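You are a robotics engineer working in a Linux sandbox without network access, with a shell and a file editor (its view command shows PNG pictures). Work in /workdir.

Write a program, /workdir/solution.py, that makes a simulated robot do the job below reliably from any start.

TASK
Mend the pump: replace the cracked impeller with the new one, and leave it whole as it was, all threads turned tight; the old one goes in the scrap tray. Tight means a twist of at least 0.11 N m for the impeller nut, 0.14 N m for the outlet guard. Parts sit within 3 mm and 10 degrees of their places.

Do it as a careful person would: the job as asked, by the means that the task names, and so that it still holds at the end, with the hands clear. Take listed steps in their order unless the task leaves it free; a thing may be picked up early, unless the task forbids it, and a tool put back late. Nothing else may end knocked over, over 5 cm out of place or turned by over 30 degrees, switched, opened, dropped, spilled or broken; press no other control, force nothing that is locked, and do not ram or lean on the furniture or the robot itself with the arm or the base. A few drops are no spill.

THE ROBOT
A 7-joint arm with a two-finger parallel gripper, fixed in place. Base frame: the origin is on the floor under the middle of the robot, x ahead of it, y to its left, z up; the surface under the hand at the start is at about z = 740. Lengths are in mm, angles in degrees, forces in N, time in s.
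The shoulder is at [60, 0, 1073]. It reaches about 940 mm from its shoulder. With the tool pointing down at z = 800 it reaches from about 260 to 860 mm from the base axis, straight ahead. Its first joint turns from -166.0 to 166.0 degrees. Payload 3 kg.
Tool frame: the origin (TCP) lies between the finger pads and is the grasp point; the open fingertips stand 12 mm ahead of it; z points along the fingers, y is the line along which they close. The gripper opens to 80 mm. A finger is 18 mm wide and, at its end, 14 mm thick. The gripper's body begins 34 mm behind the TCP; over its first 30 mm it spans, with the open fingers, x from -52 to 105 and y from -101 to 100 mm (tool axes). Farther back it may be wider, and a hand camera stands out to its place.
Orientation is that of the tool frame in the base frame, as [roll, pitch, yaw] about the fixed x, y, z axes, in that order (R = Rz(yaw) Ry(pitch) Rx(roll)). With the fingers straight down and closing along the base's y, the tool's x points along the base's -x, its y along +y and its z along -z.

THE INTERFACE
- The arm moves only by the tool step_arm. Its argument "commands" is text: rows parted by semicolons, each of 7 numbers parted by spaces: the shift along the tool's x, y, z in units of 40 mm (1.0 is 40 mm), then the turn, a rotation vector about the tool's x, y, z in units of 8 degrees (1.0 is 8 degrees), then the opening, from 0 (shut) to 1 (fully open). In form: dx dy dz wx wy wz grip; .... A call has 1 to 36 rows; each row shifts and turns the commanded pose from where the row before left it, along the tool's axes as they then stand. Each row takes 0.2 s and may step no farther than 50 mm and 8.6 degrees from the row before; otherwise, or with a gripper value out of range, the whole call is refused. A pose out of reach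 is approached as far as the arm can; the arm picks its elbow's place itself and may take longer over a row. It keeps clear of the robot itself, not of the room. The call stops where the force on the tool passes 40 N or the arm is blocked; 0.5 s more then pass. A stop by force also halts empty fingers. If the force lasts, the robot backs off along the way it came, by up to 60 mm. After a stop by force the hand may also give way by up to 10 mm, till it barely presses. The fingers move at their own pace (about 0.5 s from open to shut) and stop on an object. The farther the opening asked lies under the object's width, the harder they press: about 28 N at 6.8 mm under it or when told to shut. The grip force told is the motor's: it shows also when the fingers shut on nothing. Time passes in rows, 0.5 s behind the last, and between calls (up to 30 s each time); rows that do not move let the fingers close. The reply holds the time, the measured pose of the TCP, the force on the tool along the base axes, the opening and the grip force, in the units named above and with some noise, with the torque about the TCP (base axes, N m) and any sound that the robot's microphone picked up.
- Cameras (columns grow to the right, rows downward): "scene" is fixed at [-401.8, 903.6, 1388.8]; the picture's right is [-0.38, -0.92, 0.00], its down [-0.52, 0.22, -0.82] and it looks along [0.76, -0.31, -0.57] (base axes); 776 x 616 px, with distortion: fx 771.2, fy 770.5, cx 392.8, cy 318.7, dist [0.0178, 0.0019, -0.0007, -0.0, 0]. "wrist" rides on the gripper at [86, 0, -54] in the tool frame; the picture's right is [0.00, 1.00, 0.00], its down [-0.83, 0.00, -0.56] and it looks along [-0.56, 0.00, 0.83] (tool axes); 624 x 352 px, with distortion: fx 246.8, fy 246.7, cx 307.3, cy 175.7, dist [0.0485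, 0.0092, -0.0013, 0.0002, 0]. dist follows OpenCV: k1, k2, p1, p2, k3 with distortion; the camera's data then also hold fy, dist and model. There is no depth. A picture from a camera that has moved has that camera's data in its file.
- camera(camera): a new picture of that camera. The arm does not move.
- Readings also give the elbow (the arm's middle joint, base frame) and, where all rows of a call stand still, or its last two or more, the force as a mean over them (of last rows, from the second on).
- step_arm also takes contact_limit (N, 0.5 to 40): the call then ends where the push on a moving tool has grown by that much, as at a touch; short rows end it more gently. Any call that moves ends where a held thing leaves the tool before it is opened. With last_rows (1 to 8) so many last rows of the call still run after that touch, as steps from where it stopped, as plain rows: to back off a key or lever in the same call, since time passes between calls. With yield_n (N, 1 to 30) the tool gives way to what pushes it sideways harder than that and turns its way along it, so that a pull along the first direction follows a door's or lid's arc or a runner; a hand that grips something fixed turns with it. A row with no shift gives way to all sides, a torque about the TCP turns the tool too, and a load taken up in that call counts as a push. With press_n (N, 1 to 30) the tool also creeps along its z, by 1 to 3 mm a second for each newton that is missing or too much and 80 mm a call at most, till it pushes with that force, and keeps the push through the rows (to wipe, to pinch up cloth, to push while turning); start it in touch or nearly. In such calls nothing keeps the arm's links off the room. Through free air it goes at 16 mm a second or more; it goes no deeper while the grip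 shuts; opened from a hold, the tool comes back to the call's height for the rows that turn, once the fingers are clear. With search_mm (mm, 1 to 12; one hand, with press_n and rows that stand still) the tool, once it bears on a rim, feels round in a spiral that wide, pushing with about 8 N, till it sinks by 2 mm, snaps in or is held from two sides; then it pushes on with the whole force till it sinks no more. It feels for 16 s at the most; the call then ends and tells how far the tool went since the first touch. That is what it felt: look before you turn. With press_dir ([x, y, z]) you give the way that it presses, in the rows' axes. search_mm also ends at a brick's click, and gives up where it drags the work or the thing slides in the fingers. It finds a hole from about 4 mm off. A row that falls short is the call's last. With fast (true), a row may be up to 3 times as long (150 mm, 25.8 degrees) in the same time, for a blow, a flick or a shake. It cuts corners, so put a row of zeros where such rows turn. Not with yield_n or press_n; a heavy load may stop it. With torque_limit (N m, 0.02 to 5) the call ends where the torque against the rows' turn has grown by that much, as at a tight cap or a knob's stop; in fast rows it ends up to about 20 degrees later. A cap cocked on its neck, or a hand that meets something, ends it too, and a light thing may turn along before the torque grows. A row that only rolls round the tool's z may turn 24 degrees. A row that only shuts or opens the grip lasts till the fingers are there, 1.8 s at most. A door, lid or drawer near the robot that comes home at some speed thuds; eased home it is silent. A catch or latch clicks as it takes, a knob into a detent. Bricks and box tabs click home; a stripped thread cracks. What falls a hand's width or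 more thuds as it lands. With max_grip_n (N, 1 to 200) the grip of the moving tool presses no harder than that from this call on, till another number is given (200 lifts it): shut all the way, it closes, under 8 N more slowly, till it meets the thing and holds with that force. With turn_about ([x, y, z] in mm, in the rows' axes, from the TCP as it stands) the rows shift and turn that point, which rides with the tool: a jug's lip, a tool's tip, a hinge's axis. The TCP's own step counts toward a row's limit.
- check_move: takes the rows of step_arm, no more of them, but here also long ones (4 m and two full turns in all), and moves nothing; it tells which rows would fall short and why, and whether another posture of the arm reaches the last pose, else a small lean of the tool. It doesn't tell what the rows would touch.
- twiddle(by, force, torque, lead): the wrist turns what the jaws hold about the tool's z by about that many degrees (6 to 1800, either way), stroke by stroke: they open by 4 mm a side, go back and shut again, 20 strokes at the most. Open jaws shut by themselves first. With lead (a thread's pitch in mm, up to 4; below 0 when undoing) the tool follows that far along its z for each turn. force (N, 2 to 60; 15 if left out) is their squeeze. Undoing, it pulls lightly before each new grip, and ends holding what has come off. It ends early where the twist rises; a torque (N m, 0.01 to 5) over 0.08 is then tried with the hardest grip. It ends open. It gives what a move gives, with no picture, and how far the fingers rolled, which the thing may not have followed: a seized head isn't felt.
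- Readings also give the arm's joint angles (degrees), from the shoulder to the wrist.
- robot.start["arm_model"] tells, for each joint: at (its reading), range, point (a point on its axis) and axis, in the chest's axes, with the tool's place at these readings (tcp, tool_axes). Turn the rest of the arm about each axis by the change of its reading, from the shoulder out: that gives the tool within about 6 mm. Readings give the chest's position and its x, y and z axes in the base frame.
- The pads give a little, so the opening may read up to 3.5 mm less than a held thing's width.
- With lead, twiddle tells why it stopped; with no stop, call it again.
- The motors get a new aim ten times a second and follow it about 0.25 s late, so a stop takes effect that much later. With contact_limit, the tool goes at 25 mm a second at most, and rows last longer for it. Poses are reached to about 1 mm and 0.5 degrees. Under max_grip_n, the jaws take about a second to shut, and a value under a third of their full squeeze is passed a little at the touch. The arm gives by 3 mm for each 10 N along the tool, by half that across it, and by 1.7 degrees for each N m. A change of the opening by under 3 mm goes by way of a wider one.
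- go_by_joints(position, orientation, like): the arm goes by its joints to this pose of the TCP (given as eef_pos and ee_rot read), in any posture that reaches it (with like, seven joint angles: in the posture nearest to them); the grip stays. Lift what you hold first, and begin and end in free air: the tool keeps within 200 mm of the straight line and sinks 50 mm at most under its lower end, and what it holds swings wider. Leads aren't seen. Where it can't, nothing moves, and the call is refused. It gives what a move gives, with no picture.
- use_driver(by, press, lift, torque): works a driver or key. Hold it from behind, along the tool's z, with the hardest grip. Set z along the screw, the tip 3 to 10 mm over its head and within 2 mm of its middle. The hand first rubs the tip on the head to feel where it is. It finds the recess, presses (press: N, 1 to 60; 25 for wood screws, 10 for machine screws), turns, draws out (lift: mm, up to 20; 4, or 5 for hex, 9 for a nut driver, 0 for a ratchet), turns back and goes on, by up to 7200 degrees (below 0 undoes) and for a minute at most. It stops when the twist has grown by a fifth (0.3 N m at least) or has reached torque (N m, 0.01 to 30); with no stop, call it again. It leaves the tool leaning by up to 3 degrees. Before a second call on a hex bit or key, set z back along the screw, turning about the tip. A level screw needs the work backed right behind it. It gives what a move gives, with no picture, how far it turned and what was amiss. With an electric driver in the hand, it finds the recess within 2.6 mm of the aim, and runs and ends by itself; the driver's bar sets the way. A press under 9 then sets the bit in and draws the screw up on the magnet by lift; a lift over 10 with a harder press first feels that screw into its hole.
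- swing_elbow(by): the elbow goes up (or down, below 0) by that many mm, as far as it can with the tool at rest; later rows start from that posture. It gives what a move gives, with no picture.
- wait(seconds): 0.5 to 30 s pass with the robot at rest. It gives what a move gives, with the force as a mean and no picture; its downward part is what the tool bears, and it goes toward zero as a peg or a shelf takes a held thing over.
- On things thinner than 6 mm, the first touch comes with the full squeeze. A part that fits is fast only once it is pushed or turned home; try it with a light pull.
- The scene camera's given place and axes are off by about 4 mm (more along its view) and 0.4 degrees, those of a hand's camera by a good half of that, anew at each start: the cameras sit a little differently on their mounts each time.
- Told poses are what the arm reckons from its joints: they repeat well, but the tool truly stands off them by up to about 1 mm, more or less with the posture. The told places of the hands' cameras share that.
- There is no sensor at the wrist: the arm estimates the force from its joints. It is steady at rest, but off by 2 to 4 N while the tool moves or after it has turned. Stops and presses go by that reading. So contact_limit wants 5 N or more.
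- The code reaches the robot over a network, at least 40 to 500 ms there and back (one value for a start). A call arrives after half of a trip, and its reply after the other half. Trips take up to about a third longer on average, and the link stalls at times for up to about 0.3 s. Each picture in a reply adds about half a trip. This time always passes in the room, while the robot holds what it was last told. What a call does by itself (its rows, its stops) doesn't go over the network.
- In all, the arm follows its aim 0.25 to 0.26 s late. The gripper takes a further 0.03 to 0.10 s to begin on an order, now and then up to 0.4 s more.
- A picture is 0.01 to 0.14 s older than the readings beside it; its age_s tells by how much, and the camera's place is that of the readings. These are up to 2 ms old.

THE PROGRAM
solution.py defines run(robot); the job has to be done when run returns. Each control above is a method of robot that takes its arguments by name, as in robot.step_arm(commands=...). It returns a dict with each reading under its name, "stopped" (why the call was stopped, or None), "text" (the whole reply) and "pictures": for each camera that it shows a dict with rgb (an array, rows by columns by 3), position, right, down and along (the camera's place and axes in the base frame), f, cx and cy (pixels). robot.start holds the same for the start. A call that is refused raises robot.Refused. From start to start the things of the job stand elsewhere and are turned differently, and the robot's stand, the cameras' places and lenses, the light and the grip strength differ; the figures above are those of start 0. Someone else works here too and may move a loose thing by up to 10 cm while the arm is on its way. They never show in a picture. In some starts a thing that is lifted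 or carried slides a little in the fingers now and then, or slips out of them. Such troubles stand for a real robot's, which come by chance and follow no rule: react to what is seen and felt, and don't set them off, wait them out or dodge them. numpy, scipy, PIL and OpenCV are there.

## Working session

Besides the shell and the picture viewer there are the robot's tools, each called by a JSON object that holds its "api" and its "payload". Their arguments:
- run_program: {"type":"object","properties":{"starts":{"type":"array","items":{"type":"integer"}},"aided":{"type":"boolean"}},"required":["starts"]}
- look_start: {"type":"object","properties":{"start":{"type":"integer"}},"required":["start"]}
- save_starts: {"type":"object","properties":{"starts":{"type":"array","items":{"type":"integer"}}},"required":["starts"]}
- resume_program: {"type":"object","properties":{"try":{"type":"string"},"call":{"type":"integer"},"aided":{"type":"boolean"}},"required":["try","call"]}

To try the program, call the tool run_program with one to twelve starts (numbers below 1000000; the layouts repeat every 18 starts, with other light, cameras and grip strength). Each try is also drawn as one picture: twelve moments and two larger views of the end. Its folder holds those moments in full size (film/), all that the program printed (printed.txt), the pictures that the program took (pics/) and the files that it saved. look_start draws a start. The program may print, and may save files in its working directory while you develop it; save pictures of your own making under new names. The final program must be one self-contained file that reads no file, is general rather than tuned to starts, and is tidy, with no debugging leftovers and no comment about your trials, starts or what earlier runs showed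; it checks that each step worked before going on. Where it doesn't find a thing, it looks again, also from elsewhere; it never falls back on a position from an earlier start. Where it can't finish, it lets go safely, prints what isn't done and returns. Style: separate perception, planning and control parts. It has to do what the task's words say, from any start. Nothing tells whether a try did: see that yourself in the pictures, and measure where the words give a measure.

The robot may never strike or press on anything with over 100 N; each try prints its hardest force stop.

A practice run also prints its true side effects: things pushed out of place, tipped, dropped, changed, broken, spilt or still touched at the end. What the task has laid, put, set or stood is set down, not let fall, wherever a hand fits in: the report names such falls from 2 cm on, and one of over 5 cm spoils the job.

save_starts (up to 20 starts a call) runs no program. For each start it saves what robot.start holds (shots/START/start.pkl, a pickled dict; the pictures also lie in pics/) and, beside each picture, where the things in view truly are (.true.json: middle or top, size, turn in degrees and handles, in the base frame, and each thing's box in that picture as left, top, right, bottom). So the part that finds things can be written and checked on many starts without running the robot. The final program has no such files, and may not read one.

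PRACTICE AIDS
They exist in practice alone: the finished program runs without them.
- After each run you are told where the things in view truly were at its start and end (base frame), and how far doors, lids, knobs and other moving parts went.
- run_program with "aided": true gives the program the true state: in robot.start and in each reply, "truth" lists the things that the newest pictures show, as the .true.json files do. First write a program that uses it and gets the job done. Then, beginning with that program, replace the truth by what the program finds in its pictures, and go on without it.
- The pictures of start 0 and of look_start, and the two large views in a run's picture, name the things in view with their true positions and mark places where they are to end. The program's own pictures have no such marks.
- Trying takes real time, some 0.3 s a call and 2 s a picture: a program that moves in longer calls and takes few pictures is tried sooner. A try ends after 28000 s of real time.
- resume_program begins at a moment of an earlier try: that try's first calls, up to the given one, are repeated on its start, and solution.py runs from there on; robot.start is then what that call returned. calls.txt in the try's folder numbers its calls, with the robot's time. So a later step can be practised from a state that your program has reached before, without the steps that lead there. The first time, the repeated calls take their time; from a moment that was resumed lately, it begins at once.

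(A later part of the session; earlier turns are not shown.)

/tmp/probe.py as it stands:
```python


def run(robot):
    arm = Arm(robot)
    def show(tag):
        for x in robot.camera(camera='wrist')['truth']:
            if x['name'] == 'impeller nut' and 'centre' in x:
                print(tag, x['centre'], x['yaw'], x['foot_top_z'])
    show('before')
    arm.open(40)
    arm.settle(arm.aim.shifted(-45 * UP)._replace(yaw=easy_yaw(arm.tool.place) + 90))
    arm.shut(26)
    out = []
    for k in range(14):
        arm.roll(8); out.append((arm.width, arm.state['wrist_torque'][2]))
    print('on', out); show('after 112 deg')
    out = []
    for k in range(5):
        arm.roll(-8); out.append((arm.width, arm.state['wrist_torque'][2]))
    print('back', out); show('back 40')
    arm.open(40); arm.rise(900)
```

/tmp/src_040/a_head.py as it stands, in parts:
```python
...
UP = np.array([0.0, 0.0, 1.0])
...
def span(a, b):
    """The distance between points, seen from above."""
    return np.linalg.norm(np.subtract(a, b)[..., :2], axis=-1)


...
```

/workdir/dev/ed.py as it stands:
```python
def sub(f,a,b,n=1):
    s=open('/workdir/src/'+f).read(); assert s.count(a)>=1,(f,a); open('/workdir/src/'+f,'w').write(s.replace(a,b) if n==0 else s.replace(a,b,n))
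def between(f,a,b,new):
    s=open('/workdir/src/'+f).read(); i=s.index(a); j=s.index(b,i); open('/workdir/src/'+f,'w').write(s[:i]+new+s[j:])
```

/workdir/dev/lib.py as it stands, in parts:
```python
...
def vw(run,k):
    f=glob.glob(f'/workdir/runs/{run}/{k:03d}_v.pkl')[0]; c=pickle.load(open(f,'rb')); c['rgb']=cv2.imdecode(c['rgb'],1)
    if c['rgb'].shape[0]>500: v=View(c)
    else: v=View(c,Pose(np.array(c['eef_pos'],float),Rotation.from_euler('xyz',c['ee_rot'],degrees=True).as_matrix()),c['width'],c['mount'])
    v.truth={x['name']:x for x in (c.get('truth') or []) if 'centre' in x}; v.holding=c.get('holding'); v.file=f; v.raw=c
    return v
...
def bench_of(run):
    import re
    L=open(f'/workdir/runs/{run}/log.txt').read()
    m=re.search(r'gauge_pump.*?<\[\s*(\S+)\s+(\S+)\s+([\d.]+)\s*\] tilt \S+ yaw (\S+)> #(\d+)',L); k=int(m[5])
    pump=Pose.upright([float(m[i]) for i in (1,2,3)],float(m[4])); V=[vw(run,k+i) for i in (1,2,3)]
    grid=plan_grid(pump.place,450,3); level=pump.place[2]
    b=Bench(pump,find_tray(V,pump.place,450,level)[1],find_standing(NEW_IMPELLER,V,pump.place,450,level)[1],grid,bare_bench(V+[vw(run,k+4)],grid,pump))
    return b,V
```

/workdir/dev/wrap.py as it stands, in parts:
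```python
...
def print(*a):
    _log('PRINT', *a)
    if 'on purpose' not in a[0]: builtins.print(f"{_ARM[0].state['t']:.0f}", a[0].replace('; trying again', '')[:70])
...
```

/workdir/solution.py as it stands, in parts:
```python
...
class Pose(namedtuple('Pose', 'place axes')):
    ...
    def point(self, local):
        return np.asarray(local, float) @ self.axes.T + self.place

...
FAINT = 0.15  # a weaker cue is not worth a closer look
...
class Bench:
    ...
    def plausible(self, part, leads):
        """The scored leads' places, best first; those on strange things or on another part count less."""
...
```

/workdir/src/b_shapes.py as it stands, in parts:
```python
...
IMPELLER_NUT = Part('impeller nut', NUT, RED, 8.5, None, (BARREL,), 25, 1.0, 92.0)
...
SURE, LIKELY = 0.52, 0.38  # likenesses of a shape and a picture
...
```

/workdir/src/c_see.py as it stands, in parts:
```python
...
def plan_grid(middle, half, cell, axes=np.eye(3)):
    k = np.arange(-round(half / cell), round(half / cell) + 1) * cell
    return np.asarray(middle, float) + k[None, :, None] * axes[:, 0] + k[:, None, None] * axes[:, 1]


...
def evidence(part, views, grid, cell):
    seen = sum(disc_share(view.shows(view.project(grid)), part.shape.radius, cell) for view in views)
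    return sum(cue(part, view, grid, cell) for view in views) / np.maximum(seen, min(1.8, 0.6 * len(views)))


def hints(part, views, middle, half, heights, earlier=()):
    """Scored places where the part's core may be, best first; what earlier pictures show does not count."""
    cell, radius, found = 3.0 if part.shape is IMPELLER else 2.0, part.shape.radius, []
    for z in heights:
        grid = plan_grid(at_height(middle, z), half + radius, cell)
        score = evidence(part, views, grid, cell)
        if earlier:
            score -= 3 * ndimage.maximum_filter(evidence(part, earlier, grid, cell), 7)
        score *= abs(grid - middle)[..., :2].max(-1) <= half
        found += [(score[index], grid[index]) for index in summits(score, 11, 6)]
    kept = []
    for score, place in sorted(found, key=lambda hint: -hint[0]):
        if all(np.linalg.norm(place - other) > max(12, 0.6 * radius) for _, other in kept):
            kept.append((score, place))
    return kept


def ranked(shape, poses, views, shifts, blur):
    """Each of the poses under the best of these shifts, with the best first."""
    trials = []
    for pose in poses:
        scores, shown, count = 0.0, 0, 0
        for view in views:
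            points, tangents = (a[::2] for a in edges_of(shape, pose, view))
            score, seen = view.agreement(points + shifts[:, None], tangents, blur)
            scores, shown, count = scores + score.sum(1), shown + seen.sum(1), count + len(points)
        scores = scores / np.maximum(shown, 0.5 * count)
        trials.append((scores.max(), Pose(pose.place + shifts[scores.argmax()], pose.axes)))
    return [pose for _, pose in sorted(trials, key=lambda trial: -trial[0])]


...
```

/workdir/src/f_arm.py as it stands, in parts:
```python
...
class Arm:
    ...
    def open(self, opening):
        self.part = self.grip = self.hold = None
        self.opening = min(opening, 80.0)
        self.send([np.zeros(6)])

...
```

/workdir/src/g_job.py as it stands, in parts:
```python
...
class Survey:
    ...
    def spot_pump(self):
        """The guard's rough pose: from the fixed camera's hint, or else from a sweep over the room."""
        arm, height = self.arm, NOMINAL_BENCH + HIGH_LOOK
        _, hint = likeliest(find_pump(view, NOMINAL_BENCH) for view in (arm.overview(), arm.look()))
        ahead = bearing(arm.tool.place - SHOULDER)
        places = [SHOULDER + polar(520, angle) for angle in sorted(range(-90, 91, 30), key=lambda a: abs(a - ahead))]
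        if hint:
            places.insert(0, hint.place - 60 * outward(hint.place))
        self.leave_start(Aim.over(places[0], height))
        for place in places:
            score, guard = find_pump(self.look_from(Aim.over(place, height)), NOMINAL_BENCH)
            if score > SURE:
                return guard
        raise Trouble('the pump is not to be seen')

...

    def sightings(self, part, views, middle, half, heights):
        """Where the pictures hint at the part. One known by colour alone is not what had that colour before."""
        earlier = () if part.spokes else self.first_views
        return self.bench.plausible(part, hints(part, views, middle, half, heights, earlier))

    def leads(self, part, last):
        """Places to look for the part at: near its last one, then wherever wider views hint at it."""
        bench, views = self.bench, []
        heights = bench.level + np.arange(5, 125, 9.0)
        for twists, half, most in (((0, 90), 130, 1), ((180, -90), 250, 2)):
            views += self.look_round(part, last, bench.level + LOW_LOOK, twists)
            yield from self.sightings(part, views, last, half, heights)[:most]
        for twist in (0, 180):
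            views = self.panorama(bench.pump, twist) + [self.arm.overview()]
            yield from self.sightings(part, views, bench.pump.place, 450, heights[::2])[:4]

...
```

```bash
cd /workdir; python3 - <<'EOF'
import cv2,numpy as np,glob,os
ims=[]
for s in (2017,4035,6053):
    c=[int(l.split()[0]) for l in open(f'runs/047_start{s}/calls.txt') if 'camera' in l]
    a,b=max(zip(c,c[1:]),key=lambda p:p[1]-p[0]); print(s,a,b,b-a)
    for k in (b,c[-1]):
        im=cv2.imread(glob.glob(f'runs/047_start{s}/pics/{k:03d}_wrist.png')[0])[40:250,207:417]; cv2.putText(im,f'{s} #{k}',(3,14),0,0.45,(255,255,0),1); ims.append(im)
cv2.imwrite('/tmp/a.png',np.hstack(ims))
EOF
cat > /tmp/t.py <<'EOF'
exec(open('/workdir/dev/lib.py').read())
import re
from multiprocessing import Pool
src=open('/workdir/src/c_see.py').read(); src=src[src.index('def hints('):src.index('def ranked(')].replace('cell), 7)','cell), WIDE)'); exec(src)
def job(d):
    global WIDE
    run=os.path.basename(d); L=open(d+'/log.txt').read().split('\n'); out=[]; seen=set(); b,E=bench_of(run); lead=None
    for l in L:
        if 'missed the impeller nut' in l and run in('046_start9','041_start11'): break
        m=re.search(r'> examine (\w+ \w+) \[\s*(\S+)\s+(\S+)\s+([\d.]+)',l)
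        if m: lead=np.array([float(m[i]) for i in (2,3,4)])
        if 'seize impeller nut' in l and 'w27' in l: break
        m=re.search(r'find_lying (impeller nut) \(([\d.]+) <\[\s*(\S+)\s+(\S+)\s.* #(\d+) .*TRUE \[([\d.-]+), ([\d.-]+)\]',l)
        if not m or float(m[2])<0.3: continue
        k=int(m[5]); right=span([float(m[3]),float(m[4])],[float(m[6]),float(m[7])])<20
        key=tuple(np.round(lead[:2]/8))
        if key in seen or (right and float(m[2])<SURE): continue
        seen.add(key); V=[vw(run,k-i) for i in (2,1,0)]; r=[]
        for WIDE in (7,13,19):
            H=hints(IMPELLER_NUT,V,lead,35,lead[2]+np.arange(-60,61,6.0),E); r.append(round(float(H[0][0]),2) if H else 0)
        out.append((bool(right),r,run[1:],k))
    return out
with Pool(4) as p: R=sum(p.map(job,sorted(glob.glob('/workdir/runs/04[016]_start*'))),[])
print('right',sorted([x[1:] for x in R if x[0]],key=lambda x:x[0][2])[:4]); print('wrong',sorted([x[1:] for x in R if not x[0]],reverse=True)[:6])
EOF
python3 /tmp/t.py
```

```text
2017 290 412 122
right [([0.47, 0.47, 0.47], '40_start6', 36), ([0.48, 0.48, 0.48], '41_start13', 40), ([0.48, 0.48, 0.48], '41_start16', 57), ([0.49, 0.49, 0.49], '40_start11', 63)]
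wrong [([0.36, 0.32, 0.32], '41_start14', 286), ([0.34, 0.24, 0.18], '41_start11', 59), ([0.32, 0.32, 0.32], '41_start14', 171), ([0.3, 0.3, 0.29], '41_start14', 143), ([0.25, 0.23, 0.18], '40_start14', 110), ([0.22, 0.17, 0.13], '40_start14', 51)]Traceback (most recent call last):
  File "<stdin>", line 7, in <module>
IndexError: list index out of range
```

View /tmp/a.png

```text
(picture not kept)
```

```bash
cd /workdir; python3 - <<'EOF'
import cv2,numpy as np,glob,os
ims=[]
for s in (2017,4035,6053):
    c=sorted(int(os.path.basename(f).split('_')[0]) for f in glob.glob(f'runs/047_start{s}/pics/*_wrist.png'))
    a,b=max(zip(c,c[1:]),key=lambda p:p[1]-p[0]); print(s,a,b,b-a,[l.split()[0] for l in open(f'runs/047_start{s}/calls.txt') if 'camera' in l and abs(int(l.split()[0])-b)<8])
    for k in (b,c[-1]):
        im=cv2.imread(f'runs/047_start{s}/pics/{k:03d}_wrist.png')[40:250,207:417].copy(); cv2.putText(im,f'{s} #{k}',(3,14),0,0.45,(255,255,0),1); ims.append(im)
cv2.imwrite('/tmp/b.png',np.hstack(ims))
EOF
cat > /tmp/t.py <<'EOF'
exec(open('/workdir/dev/lib.py').read())
import re
from multiprocessing import Pool
def job(d):
    run=os.path.basename(d); L=open(d+'/log.txt').read().split('\n'); out=[]; b,E=bench_of(run)
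    f=lambda p: round(float(evidence(IMPELLER_NUT,E,plan_grid(p,12,2.0),2.0).max()),2)
    out.append(('seat',f(b.pump.place+UP*100),0,run[1:]))
    for l in L:
        if 'missed the impeller nut' in l and run in('046_start9','041_start11'): break
        if 'seize impeller nut' in l and 'w27' in l: break
        m=re.search(r'find_lying (impeller nut) \(([\d.]+) <\[\s*(\S+)\s+(\S+)\s+([\d.]+).* #(\d+) .*TRUE \[([\d.-]+), ([\d.-]+)\]',l)
        if not m or float(m[2])<0.38: continue
        p=np.array([float(m[i]) for i in (3,4,5)]); right=span(p,[float(m[7]),float(m[8])])<20
        out.append(('right' if right else 'wrong',f(p),float(m[2]),run[1:]))
    return out
with Pool(4) as p: R=sum(p.map(job,sorted(glob.glob('/workdir/runs/04[016]_start*'))),[])
for n in ('seat','right'): print(n,sorted([x[1:] for x in R if x[0]==n],reverse=True)[:4])
print('wrong',sorted([x[1:3] for x in R if x[0]=='wrong']))
EOF
python3 /tmp/t.py
```

```text
2017 327 456 129 ['455', '457']
4035 388 523 135 ['518', '520', '530']
6053 361 498 137 ['492', '499', '501']multiprocessing.pool.RemoteTraceback: 
"""
Traceback (most recent call last):
  File "/tmp/t.py", line 13, in job
    p=np.array([float(m[i]) for i in (3,4,5)]); right=span(p,[float(m[7]),float(m[8])])<20
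                                                      ~~~~^^^^^^^^^^^^^^^^^^^^^^^^^^^^^
  File "/workdir/src/a_head.py", line 47, in span
    return np.linalg.norm(np.subtract(a, b)[..., :2], axis=-1)
                          ~~~~~~~~~~~^^^^^^
ValueError: operands could not be broadcast together with shapes (3,) (2,) 
"""

The above exception was the direct cause of the following exception:

Traceback (most recent call last):
  File "/tmp/t.py", line 16, in <module>
    with Pool(4) as p: R=sum(p.map(job,sorted(glob.glob('/workdir/runs/04[016]_start*'))),[])
                             ~~~~~^^^^^^^^^^^^^^^^^^^^^^^^^^^^^^^^^^^^^^^^^^^^^^^^^^^^^^^
ValueError: operands could not be broadcast together with shapes (3,) (2,) 
```

View /tmp/b.png

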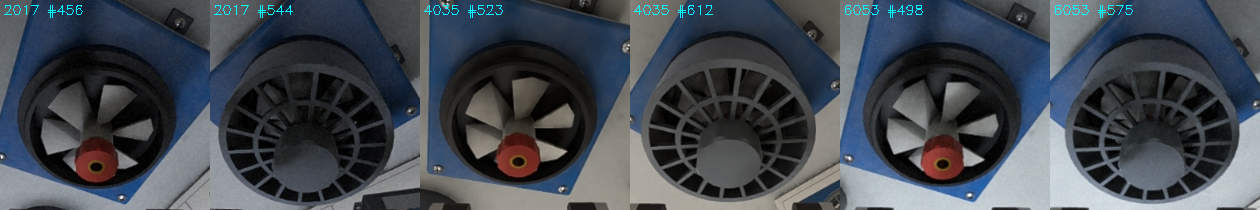

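```bash
cd /workdir; sed -i 's/right=span(p,/right=span(p[:2],/' /tmp/t.py; python3 /tmp/t.py 2>&1 | tail -3; grep camera runs/047_start6053/calls.txt | awk '{if($1-p>35) print p"->"$1; p=$1}'; sed -i "s/print('on', out)/print('on', [w for w, _ in out])/; s/print('back', out); //" /tmp/probe.py; cat src/[a-g]_*.py /tmp/probe.py > solution.py
```

```text
seat [(0.01, 0, '46_start17'), (0.01, 0, '41_start6'), (0.01, 0, '41_start16'), (0.01, 0, '41_start11')]
right [(0.0, 0.87, '46_start15'), (0.0, 0.87, '41_start6'), (0.0, 0.86, '46_start12'), (0.0, 0.86, '41_start13')]
wrong [(0.19, 0.44), (0.22, 0.62), (0.23, 0.39), (0.24, 0.41), (0.24, 0.45), (0.26, 0.46), (0.27, 0.43), (0.28, 0.47), (0.29, 0.48), (0.3, 0.4), (0.3, 0.43), (0.3, 0.73), (0.3, 0.74), (0.3, 0.74), (0.31, 0.41), (0.31, 0.46), (0.31, 0.68), (0.32, 0.42), (0.32, 0.44), (0.33, 0.43)]
92->164
321->452
```

{"api": "resume_program", "payload": {"try": "047_start6053", "call": 452, "aided": true}}

```text
start 6053: the program ran to its end; ended at 693 s after 31 calls; force stops 0; side effects: none; picture: runs/048_start6053/film.png
truly, at the start (base frame, mm): new impeller middle [550.0, 592.0, 752.0], turned -37.0 degrees; impeller nut middle [361.0, 714.0, 839.0], turned -45.0 degrees; outlet guard middle [361.0, 714.0, 840.0], turned -45.0 degrees; cracked impeller middle [361.0, 714.0, 819.0], turned -45.0 degrees; scrap tray top [180.0, 797.0, 744.0], turned -33.0 degrees
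truly, at the end (base frame, mm): new impeller middle [361.0, 714.0, 819.0], turned -45.0 degrees; impeller nut middle [361.0, 714.0, 839.0], turned -77.0 degrees; outlet guard middle [431.0, 510.0, 770.0], turned -43.0 degrees; cracked impeller middle [181.0, 797.0, 756.0], turned -70.0 degrees; scrap tray top [180.0, 797.0, 744.0], turned -33.0 degrees; scrap tray middle [180.0, 797.0, 755.0], turned -33.0 degrees; pump unit leaflet middle [505.0, 988.0, 873.0], turned -33.0 degrees; yellow plug middle [661.0, 440.0, 747.0], turned 17.0 degrees
before [361.0, 714.0, 839.0] -77.0 [832.0, 846.0]
on [22.7, 22.1, 22.4, 23.0, 23.0, 22.7, 22.1, 22.7, 23.0, 23.0, 22.1, 22.4, 23.0, 23.0]
after 112 deg [361.0, 714.0, 839.0] -78.0 [832.0, 846.0]
back 40 [361.0, 714.0, 839.0] -77.0 [832.0, 846.0]
```

```bash
cd /workdir; cat > /tmp/e.py <<'EOF'
exec(open('/workdir/dev/ed.py').read())
sub('c_see.py', 'def ranked(', '''def is_newcomer(part, pose, earlier):
    """Tells whether the earlier pictures show nothing like the part where it is now seen."""
    return not earlier or evidence(part, earlier, plan_grid(pose.point(UP * part.core), 12, 2.0), 2.0).max() < FAINT / 2


def ranked(''')
between('g_job.py', '    def sightings(self', '    def leads(self', '''    def backdrop(self, part):
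        """For a part known by its colour alone: the first pictures, which show what else has that colour."""
        return () if part.spokes else self.first_views

    def sightings(self, part, views, middle, half, heights):
        return self.bench.plausible(part, hints(part, views, middle, half, heights, self.backdrop(part)))

''')
sub('g_job.py', """                    if score > SURE:
                        self.bench.parts[part] = pose""", """                    if score > SURE and is_newcomer(part, pose, self.backdrop(part)):
                        self.bench.parts[part] = pose""")
EOF
python3 /tmp/e.py; dev/build.sh final; awk 'length>120{print FILENAME": "FNR": "length}' src/*.py; grep -n -i -E "truth|pickle|open\(|debug|trial [0-9]|start [0-9]|earlier run|sleep" solution.py | grep -v "arm.open\|self.open\|def open"; cp solution.py /tmp/solution_049.py
```

```text
1516 solution.py
```

{"api": "run_program", "payload": {"starts": [7062,8071,9080,10089,11098,12107,13116,14125,15134,16143,17152,18161]}}

```text
start 7062: the program ran to its end; ended at 750 s after 495 calls; force stops 0; side effects: none; picture: runs/049_start7062/film.png
truly, at the start (base frame, mm): new impeller middle [610.0, 364.0, 752.0], turned 107.0 degrees; outlet guard middle [396.0, 537.0, 840.0], turned -45.0 degrees; cracked impeller middle [396.0, 537.0, 819.0], turned -45.0 degrees; scrap tray top [222.0, 676.0, 744.0], turned -21.0 degrees; blue plug middle [599.0, 166.0, 747.0], turned 17.0 degrees; green plug middle [632.0, 198.0, 747.0], turned 17.0 degrees; red plug middle [664.0, 231.0, 747.0], turned 17.0 degrees; yellow plug middle [697.0, 263.0, 747.0], turned 17.0 degrees
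truly, at the end (base frame, mm): new impeller middle [396.0, 538.0, 819.0], turned -166.0 degrees; impeller nut middle [396.0, 537.0, 839.0], turned 47.0 degrees; outlet guard middle [396.0, 537.0, 840.0], turned -19.0 degrees; cracked impeller middle [221.0, 675.0, 756.0], turned -36.0 degrees; scrap tray middle [222.0, 676.0, 755.0], turned -21.0 degrees; pump unit leaflet middle [554.0, 801.0, 873.0], turned -32.0 degrees
The pump is mended.

start 8071: the program ran to its end; ended at 910 s after 495 calls; force stops 0; side effects: none; picture: runs/049_start8071/film.png
truly, at the start (base frame, mm): new impeller middle [391.0, 386.0, 752.0], turned 7.0 degrees; impeller nut middle [290.0, 502.0, 839.0], turned -45.0 degrees; outlet guard middle [290.0, 502.0, 840.0], turned -45.0 degrees; cracked impeller middle [290.0, 502.0, 819.0], turned -45.0 degrees; scrap tray top [111.0, 578.0, 744.0], turned -56.0 degrees; scrap tray middle [111.0, 578.0, 755.0], turned -56.0 degrees
truly, at the end (base frame, mm): new impeller middle [290.0, 502.0, 819.0], turned -45.0 degrees; impeller nut middle [290.0, 502.0, 839.0], turned 62.0 degrees; outlet guard middle [290.0, 502.0, 840.0], turned -15.0 degrees; cracked impeller middle [111.0, 577.0, 756.0], turned 0.0 degrees; scrap tray top [111.0, 578.0, 744.0], turned -56.0 degrees; scrap tray middle [111.0, 578.0, 755.0], turned -56.0 degrees; pump unit leaflet middle [522.0, 649.0, 873.0], turned -50.0 degrees
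The pump is mended.

start 9080: the program ran to its end; ended at 764 s after 483 calls; force stops 0; side effects: none; picture: runs/049_start9080/film.png
truly, at the start (base frame, mm): new impeller middle [378.0, 500.0, 752.0], turned 100.0 degrees; impeller nut middle [255.0, 608.0, 839.0], turned -45.0 degrees; outlet guard middle [255.0, 608.0, 840.0], turned -45.0 degrees; cracked impeller middle [255.0, 608.0, 819.0], turned -45.0 degrees; scrap tray top [113.0, 819.0, 744.0], turned -6.0 degrees; green plug middle [490.0, 269.0, 747.0], turned 17.0 degrees; red plug middle [523.0, 301.0, 747.0], turned 17.0 degrees; blue plug middle [458.0, 236.0, 747.0], turned 17.0 degrees; yellow plug middle [555.0, 334.0, 747.0], turned 17.0 degrees
truly, at the end (base frame, mm): new impeller middle [255.0, 608.0, 819.0], turned 75.0 degrees; impeller nut middle [255.0, 608.0, 839.0], turned 67.0 degrees; outlet guard middle [255.0, 608.0, 840.0], turned -18.0 degrees; cracked impeller middle [112.0, 816.0, 756.0], turned -40.0 degrees; scrap tray top [113.0, 819.0, 744.0], turned -6.0 degrees; pump unit leaflet middle [476.0, 805.0, 873.0], turned -49.0 degrees; scrap tray middle [113.0, 819.0, 755.0], turned -6.0 degrees; yellow plug middle [555.0, 334.0, 747.0], turned 17.0 degrees
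The pump is mended.

start 10089: the program ran to its end; ended at 735 s after 517 calls; force stops 0; side effects: none; picture: runs/049_start10089/film.png
truly, at the start (base frame, mm): new impeller middle [586.0, 527.0, 752.0], turned -128.0 degrees; impeller nut middle [467.0, 608.0, 839.0], turned -45.0 degrees; outlet guard middle [467.0, 608.0, 840.0], turned -45.0 degrees; cracked impeller middle [467.0, 608.0, 819.0], turned -45.0 degrees; scrap tray top [271.0, 784.0, 744.0], turned -41.0 degrees; blue plug middle [670.0, 236.0, 747.0], turned 17.0 degrees
truly, at the end (base frame, mm): new impeller middle [467.0, 608.0, 819.0], turned 135.0 degrees; impeller nut middle [467.0, 608.0, 839.0], turned 62.0 degrees; outlet guard middle [467.0, 608.0, 840.0], turned -14.0 degrees; cracked impeller middle [271.0, 781.0, 756.0], turned -20.0 degrees; scrap tray top [271.0, 784.0, 744.0], turned -41.0 degrees; pump unit leaflet middle [574.0, 852.0, 873.0], turned -31.0 degrees; scrap tray middle [271.0, 784.0, 755.0], turned -41.0 degrees
The pump is mended.

start 11098: the program ran to its end; ended at 840 s after 522 calls; force stops 0; side effects: none; picture: runs/049_start11098/film.png
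truly, at the start (base frame, mm): new impeller middle [521.0, 385.0, 752.0], turned -47.0 degrees; impeller nut middle [361.0, 502.0, 839.0], turned -45.0 degrees; outlet guard middle [361.0, 502.0, 840.0], turned -45.0 degrees; cracked impeller middle [361.0, 502.0, 819.0], turned -45.0 degrees; scrap tray top [170.0, 686.0, 744.0], turned -11.0 degrees; blue plug middle [564.0, 130.0, 747.0], turned 17.0 degrees; green plug middle [596.0, 163.0, 747.0], turned 17.0 degrees
truly, at the end (base frame, mm): new impeller middle [361.0, 502.0, 819.0], turned -45.0 degrees; impeller nut middle [361.0, 502.0, 839.0], turned -154.0 degrees; outlet guard middle [361.0, 502.0, 840.0], turned 19.0 degrees; cracked impeller middle [171.0, 685.0, 756.0], turned -30.0 degrees; scrap tray top [170.0, 686.0, 744.0], turned -11.0 degrees; pump unit leaflet middle [572.0, 694.0, 873.0], turned -48.0 degrees; scrap tray middle [170.0, 686.0, 755.0], turned -11.0 degrees
the outlet guard slipped out of the fingers; trying again
The pump is mended.

start 12107: the program ran to its end; ended at 691 s after 472 calls; force stops 0; side effects: none; picture: runs/049_start12107/film.png
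truly, at the start (base frame, mm): new impeller middle [498.0, 230.0, 752.0], turned -19.0 degrees; outlet guard middle [325.0, 467.0, 840.0], turned -45.0 degrees; cracked impeller middle [325.0, 467.0, 819.0], turned -45.0 degrees; scrap tray top [103.0, 574.0, 744.0], turned -59.0 degrees; scrap tray middle [103.0, 574.0, 755.0], turned -59.0 degrees
truly, at the end (base frame, mm): new impeller middle [326.0, 467.0, 819.0], turned 74.0 degrees; impeller nut middle [325.0, 467.0, 839.0], turned 71.0 degrees; outlet guard middle [325.0, 467.0, 840.0], turned -20.0 degrees; cracked impeller middle [105.0, 572.0, 756.0], turned -10.0 degrees; scrap tray top [103.0, 574.0, 744.0], turned -59.0 degrees; pump unit leaflet middle [495.0, 621.0, 873.0], turned -35.0 degrees; scrap tray middle [103.0, 574.0, 755.0], turned -59.0 degrees; yellow plug middle [626.0, 192.0, 747.0], turned 17.0 degrees; red plug middle [594.0, 160.0, 747.0], turned 17.0 degrees
The pump is mended.

start 13116: the program ran to its end; ended at 725 s after 504 calls; force stops 0; side effects: none; picture: runs/049_start13116/film.png
truly, at the start (base frame, mm): new impeller middle [474.0, 498.0, 752.0], turned 5.0 degrees; impeller nut middle [325.0, 608.0, 839.0], turned -45.0 degrees; outlet guard middle [325.0, 608.0, 840.0], turned -45.0 degrees; cracked impeller middle [325.0, 608.0, 819.0], turned -45.0 degrees; scrap tray top [211.0, 765.0, 744.0], turned -51.0 degrees
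truly, at the end (base frame, mm): new impeller middle [325.0, 608.0, 819.0], turned 14.0 degrees; impeller nut middle [325.0, 608.0, 839.0], turned 61.0 degrees; outlet guard middle [325.0, 608.0, 840.0], turned -14.0 degrees; cracked impeller middle [209.0, 763.0, 756.0], turned 0.0 degrees; scrap tray top [211.0, 765.0, 744.0], turned -51.0 degrees; scrap tray middle [211.0, 765.0, 755.0], turned -51.0 degrees; pump unit leaflet middle [523.0, 832.0, 873.0], turned -50.0 degrees
The pump is mended.

start 14125: the program ran to its end; ended at 723 s after 505 calls; force stops 0; side effects: none; picture: runs/049_start14125/film.png
truly, at the start (base frame, mm): new impeller middle [456.0, 390.0, 752.0], turned 41.0 degrees; impeller nut middle [325.0, 537.0, 839.0], turned -45.0 degrees; outlet guard middle [325.0, 537.0, 840.0], turned -45.0 degrees; cracked impeller middle [325.0, 537.0, 819.0], turned -45.0 degrees; scrap tray top [150.0, 652.0, 744.0], turned -51.0 degrees; scrap tray middle [150.0, 652.0, 755.0], turned -51.0 degrees
truly, at the end (base frame, mm): new impeller middle [325.0, 537.0, 819.0], turned 75.0 degrees; impeller nut middle [325.0, 537.0, 839.0], turned 65.0 degrees; outlet guard middle [325.0, 537.0, 840.0], turned -16.0 degrees; cracked impeller middle [149.0, 651.0, 756.0], turned 0.0 degrees; scrap tray top [150.0, 652.0, 744.0], turned -51.0 degrees; pump unit leaflet middle [413.0, 733.0, 873.0], turned -43.0 degrees; scrap tray middle [150.0, 652.0, 755.0], turned -51.0 degrees
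The pump is mended.

start 15134: the program ran to its end; ended at 850 s after 513 calls; force stops 0; side effects: none; picture: runs/049_start15134/film.png
truly, at the start (base frame, mm): new impeller middle [481.0, 618.0, 752.0], turned -52.0 degrees; impeller nut middle [360.0, 714.0, 839.0], turned -45.0 degrees; outlet guard middle [360.0, 714.0, 840.0], turned -45.0 degrees; cracked impeller middle [360.0, 714.0, 819.0], turned -45.0 degrees; scrap tray top [175.0, 789.0, 744.0], turned -53.0 degrees
truly, at the end (base frame, mm): new impeller middle [361.0, 714.0, 819.0], turned -106.0 degrees; impeller nut middle [360.0, 714.0, 839.0], turned 62.0 degrees; outlet guard middle [360.0, 714.0, 840.0], turned -24.0 degrees; scrap tray middle [175.0, 789.0, 755.0], turned -53.0 degrees; pump unit leaflet middle [578.0, 932.0, 873.0], turned -59.0 degrees
The pump is mended.

start 16143: the program ran to its end; ended at 858 s after 532 calls; force stops 0; side effects: none; picture: runs/049_start16143/film.png
truly, at the start (base frame, mm): new impeller middle [414.0, 451.0, 752.0], turned -179.0 degrees; impeller nut middle [290.0, 643.0, 839.0], turned -45.0 degrees; outlet guard middle [290.0, 643.0, 840.0], turned -45.0 degrees; cracked impeller middle [290.0, 643.0, 819.0], turned -45.0 degrees; scrap tray top [80.0, 801.0, 744.0], turned -18.0 degrees; scrap tray middle [80.0, 801.0, 755.0], turned -18.0 degrees
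truly, at the end (base frame, mm): new impeller middle [290.0, 643.0, 819.0], turned -166.0 degrees; impeller nut middle [290.0, 643.0, 839.0], turned 61.0 degrees; outlet guard middle [290.0, 643.0, 840.0], turned 100.0 degrees; cracked impeller middle [80.0, 799.0, 756.0], turned -20.0 degrees; scrap tray top [80.0, 801.0, 744.0], turned -18.0 degrees; pump unit leaflet middle [540.0, 751.0, 873.0], turned -43.0 degrees; scrap tray middle [80.0, 801.0, 755.0], turned -18.0 degrees
the outlet guard slipped out of the fingers; trying again
The pump is mended.

start 17152: the program ran to its end; ended at 745 s after 498 calls; force stops 0; side effects: none; picture: runs/049_start17152/film.png
truly, at the start (base frame, mm): new impeller middle [560.0, 344.0, 752.0], turned -140.0 degrees; impeller nut middle [325.0, 537.0, 839.0], turned -45.0 degrees; outlet guard middle [325.0, 537.0, 840.0], turned -45.0 degrees; cracked impeller middle [325.0, 537.0, 819.0], turned -45.0 degrees; scrap tray top [132.0, 725.0, 744.0], turned -17.0 degrees; scrap tray middle [132.0, 725.0, 755.0], turned -17.0 degrees
truly, at the end (base frame, mm): new impeller middle [325.0, 537.0, 819.0], turned 15.0 degrees; impeller nut middle [325.0, 537.0, 839.0], turned 54.0 degrees; outlet guard middle [325.0, 537.0, 840.0], turned -6.0 degrees; cracked impeller middle [131.0, 724.0, 756.0], turned -30.0 degrees; scrap tray top [132.0, 725.0, 744.0], turned -17.0 degrees; pump unit leaflet middle [536.0, 642.0, 873.0], turned -47.0 degrees; scrap tray middle [132.0, 725.0, 755.0], turned -17.0 degrees
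The pump is mended.

start 18161: the program ran to its end; ended at 825 s after 474 calls; force stops 0; side effects: none; picture: runs/049_start18161/film.png
truly, at the start (base frame, mm): new impeller middle [633.0, 529.0, 752.0], turned 158.0 degrees; outlet guard middle [361.0, 643.0, 840.0], turned -45.0 degrees; cracked impeller middle [361.0, 643.0, 819.0], turned -45.0 degrees; scrap tray top [246.0, 827.0, 744.0], turned -25.0 degrees; blue plug middle [564.0, 272.0, 747.0], turned 17.0 degrees; green plug middle [596.0, 304.0, 747.0], turned 17.0 degrees; red plug middle [629.0, 337.0, 747.0], turned 17.0 degrees; yellow plug middle [661.0, 369.0, 747.0], turned 17.0 degrees
truly, at the end (base frame, mm): new impeller middle [361.0, 643.0, 819.0], turned -165.0 degrees; impeller nut middle [361.0, 643.0, 839.0], turned -35.0 degrees; outlet guard middle [361.0, 643.0, 840.0], turned -15.0 degrees; cracked impeller middle [247.0, 827.0, 756.0], turned -40.0 degrees; scrap tray top [246.0, 827.0, 744.0], turned -25.0 degrees; scrap tray middle [246.0, 827.0, 755.0], turned -25.0 degrees; pump unit leaflet middle [542.0, 896.0, 873.0], turned -58.0 degrees; yellow plug middle [661.0, 369.0, 747.0], turned 17.0 degrees
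The pump is mended.
```

```bash
cd /workdir; for s in 11098 18161; do grep camera runs/049_start$s/calls.txt | awk -v s=$s '{if($1-p>100) print s, p"->"$1; p=$1}'; done; python3 - <<'EOF'
import cv2,numpy as np,glob,os
fs=sorted(glob.glob('runs/049_start15134/pics/*_wrist.png'),key=lambda f:int(os.path.basename(f).split('_')[0]))
def orange(f):
    h=cv2.cvtColor(cv2.imread(f),cv2.COLOR_BGR2HSV); return ((h[...,0]>6)&(h[...,0]<16)&(h[...,1]>170)).sum()
best=sorted(fs[-12:],key=orange)[-2:]; ims=[]
for f in best:
    im=cv2.imread(f); cv2.putText(im,os.path.basename(f),(3,14),0,0.5,(255,255,0),1); ims.append(im)
print([os.path.basename(f) for f in best], os.path.basename(fs[-1])); cv2.imwrite('/tmp/c.png',np.hstack(ims))
EOF
cat src/[a-g]_*.py /tmp/probe.py > solution.py
```

```text
11098 288->404
18161 267->397
['501_wrist.png', '504_wrist.png'] 562_wrist.png
```

View /tmp/c.png

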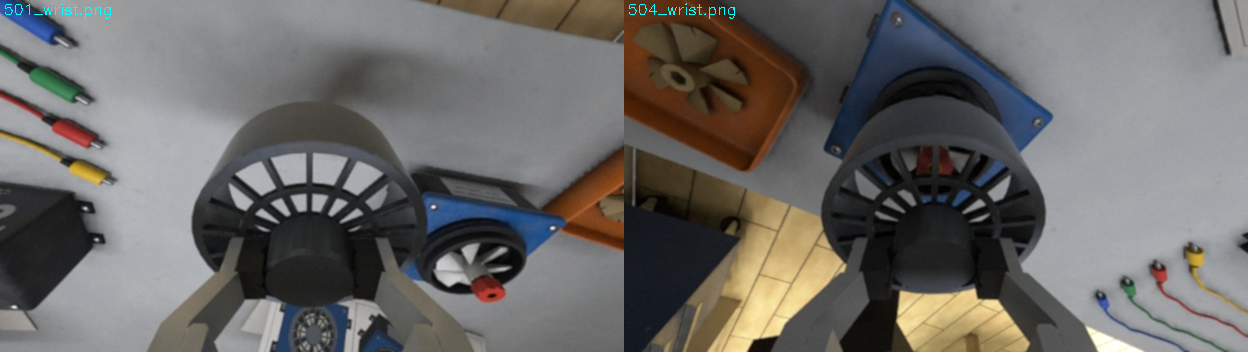

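{"api": "resume_program", "payload": {"try": "049_start11098", "call": 404, "aided": true}}

```text
start 11098: the program ran to its end; ended at 696 s after 29 calls; force stops 0; side effects: none; picture: runs/050_start11098/film.png
truly, at the start (base frame, mm): new impeller middle [521.0, 385.0, 752.0], turned -47.0 degrees; impeller nut middle [361.0, 502.0, 839.0], turned -45.0 degrees; outlet guard middle [361.0, 502.0, 840.0], turned -45.0 degrees; cracked impeller middle [361.0, 502.0, 819.0], turned -45.0 degrees; scrap tray top [170.0, 686.0, 744.0], turned -11.0 degrees; blue plug middle [564.0, 130.0, 747.0], turned 17.0 degrees; green plug middle [596.0, 163.0, 747.0], turned 17.0 degrees
truly, at the end (base frame, mm): new impeller middle [361.0, 502.0, 819.0], turned -45.0 degrees; impeller nut middle [361.0, 502.0, 839.0], turned -141.0 degrees; outlet guard middle [403.0, 325.0, 770.0], turned -44.0 degrees; cracked impeller middle [171.0, 685.0, 756.0], turned -30.0 degrees; scrap tray top [170.0, 686.0, 744.0], turned -11.0 degrees; pump unit leaflet middle [572.0, 694.0, 873.0], turned -48.0 degrees; scrap tray middle [170.0, 686.0, 755.0], turned -11.0 degrees; blue plug middle [564.0, 130.0, 747.0], turned 17.0 degrees
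before [361.0, 502.0, 839.0] -154.0 [832.0, 846.0]
on [22.7, 22.1, 22.7, 23.0, 22.9, 22.3, 22.3, 22.9, 23.0, 22.7, 22.1, 22.7, 23.0, 22.9]
after 112 deg [361.0, 502.0, 839.0] -155.0 [832.0, 846.0]
back 40 [361.0, 502.0, 839.0] -141.0 [832.0, 846.0]
```

{"api": "resume_program", "payload": {"try": "049_start18161", "call": 397, "aided": true}}

```text
start 18161: the program ran to its end; ended at 737 s after 32 calls; force stops 0; side effects: none; picture: runs/051_start18161/film.png
truly, at the start (base frame, mm): new impeller middle [633.0, 529.0, 752.0], turned 158.0 degrees; outlet guard middle [361.0, 643.0, 840.0], turned -45.0 degrees; cracked impeller middle [361.0, 643.0, 819.0], turned -45.0 degrees; scrap tray top [246.0, 827.0, 744.0], turned -25.0 degrees; blue plug middle [564.0, 272.0, 747.0], turned 17.0 degrees; green plug middle [596.0, 304.0, 747.0], turned 17.0 degrees; red plug middle [629.0, 337.0, 747.0], turned 17.0 degrees; yellow plug middle [661.0, 369.0, 747.0], turned 17.0 degrees
truly, at the end (base frame, mm): new impeller middle [361.0, 643.0, 819.0], turned -165.0 degrees; impeller nut middle [361.0, 643.0, 839.0], turned -36.0 degrees; outlet guard middle [412.0, 476.0, 770.0], turned -11.0 degrees; cracked impeller middle [247.0, 827.0, 756.0], turned -40.0 degrees; scrap tray top [246.0, 827.0, 744.0], turned -25.0 degrees; scrap tray middle [246.0, 827.0, 755.0], turned -25.0 degrees; pump unit leaflet middle [542.0, 896.0, 873.0], turned -58.0 degrees
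before [361.0, 643.0, 839.0] -35.0 [832.0, 846.0]
on [22.1, 22.3, 22.8, 23.0, 22.6, 22.1, 22.4, 22.8, 22.8, 22.3, 22.3, 22.8, 23.0, 22.8]
after 112 deg [361.0, 643.0, 839.0] -37.0 [832.0, 846.0]
back 40 [361.0, 643.0, 839.0] -36.0 [832.0, 846.0]
```

```bash
cd /workdir; cp /tmp/solution_049.py solution.py; cmp solution.py runs/049_start18161/solution.py && echo "same as the tried file"; python3 -c "import solution; print('imports')"; rm -rf __pycache__; tail -22 solution.py
```

```text
same as the tried file
imports
STEPS = [('take the outlet guard off', OUTLET_GUARD, Mechanic.park),
         ('take the impeller nut off', IMPELLER_NUT, Mechanic.park),
         ('put the cracked impeller in the scrap tray', OLD_IMPELLER, Mechanic.scrap),
         ('fit the new impeller', NEW_IMPELLER, Mechanic.slide_on),
         ('screw the impeller nut tight', IMPELLER_NUT, Mechanic.screw_on),
         ('screw the outlet guard tight', OUTLET_GUARD, Mechanic.screw_on)]


def run(robot):
    arm, left = Arm(robot), list(STEPS)
    try:
        survey = Survey(arm)
        survey.chart()
        mechanic = Mechanic(arm, survey)
        while left:
            mechanic.shift_part(*left[0][1:])
            left.pop(0)
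        print('The pump is mended.')
    except (Trouble, robot.Refused) as trouble:
        print(f'Stopped: {trouble}. Not done: ' + '; '.join(words for words, _, _ in left) + '.')
    with contextlib.suppress(Trouble, robot.Refused):
        arm.stand_down()
```

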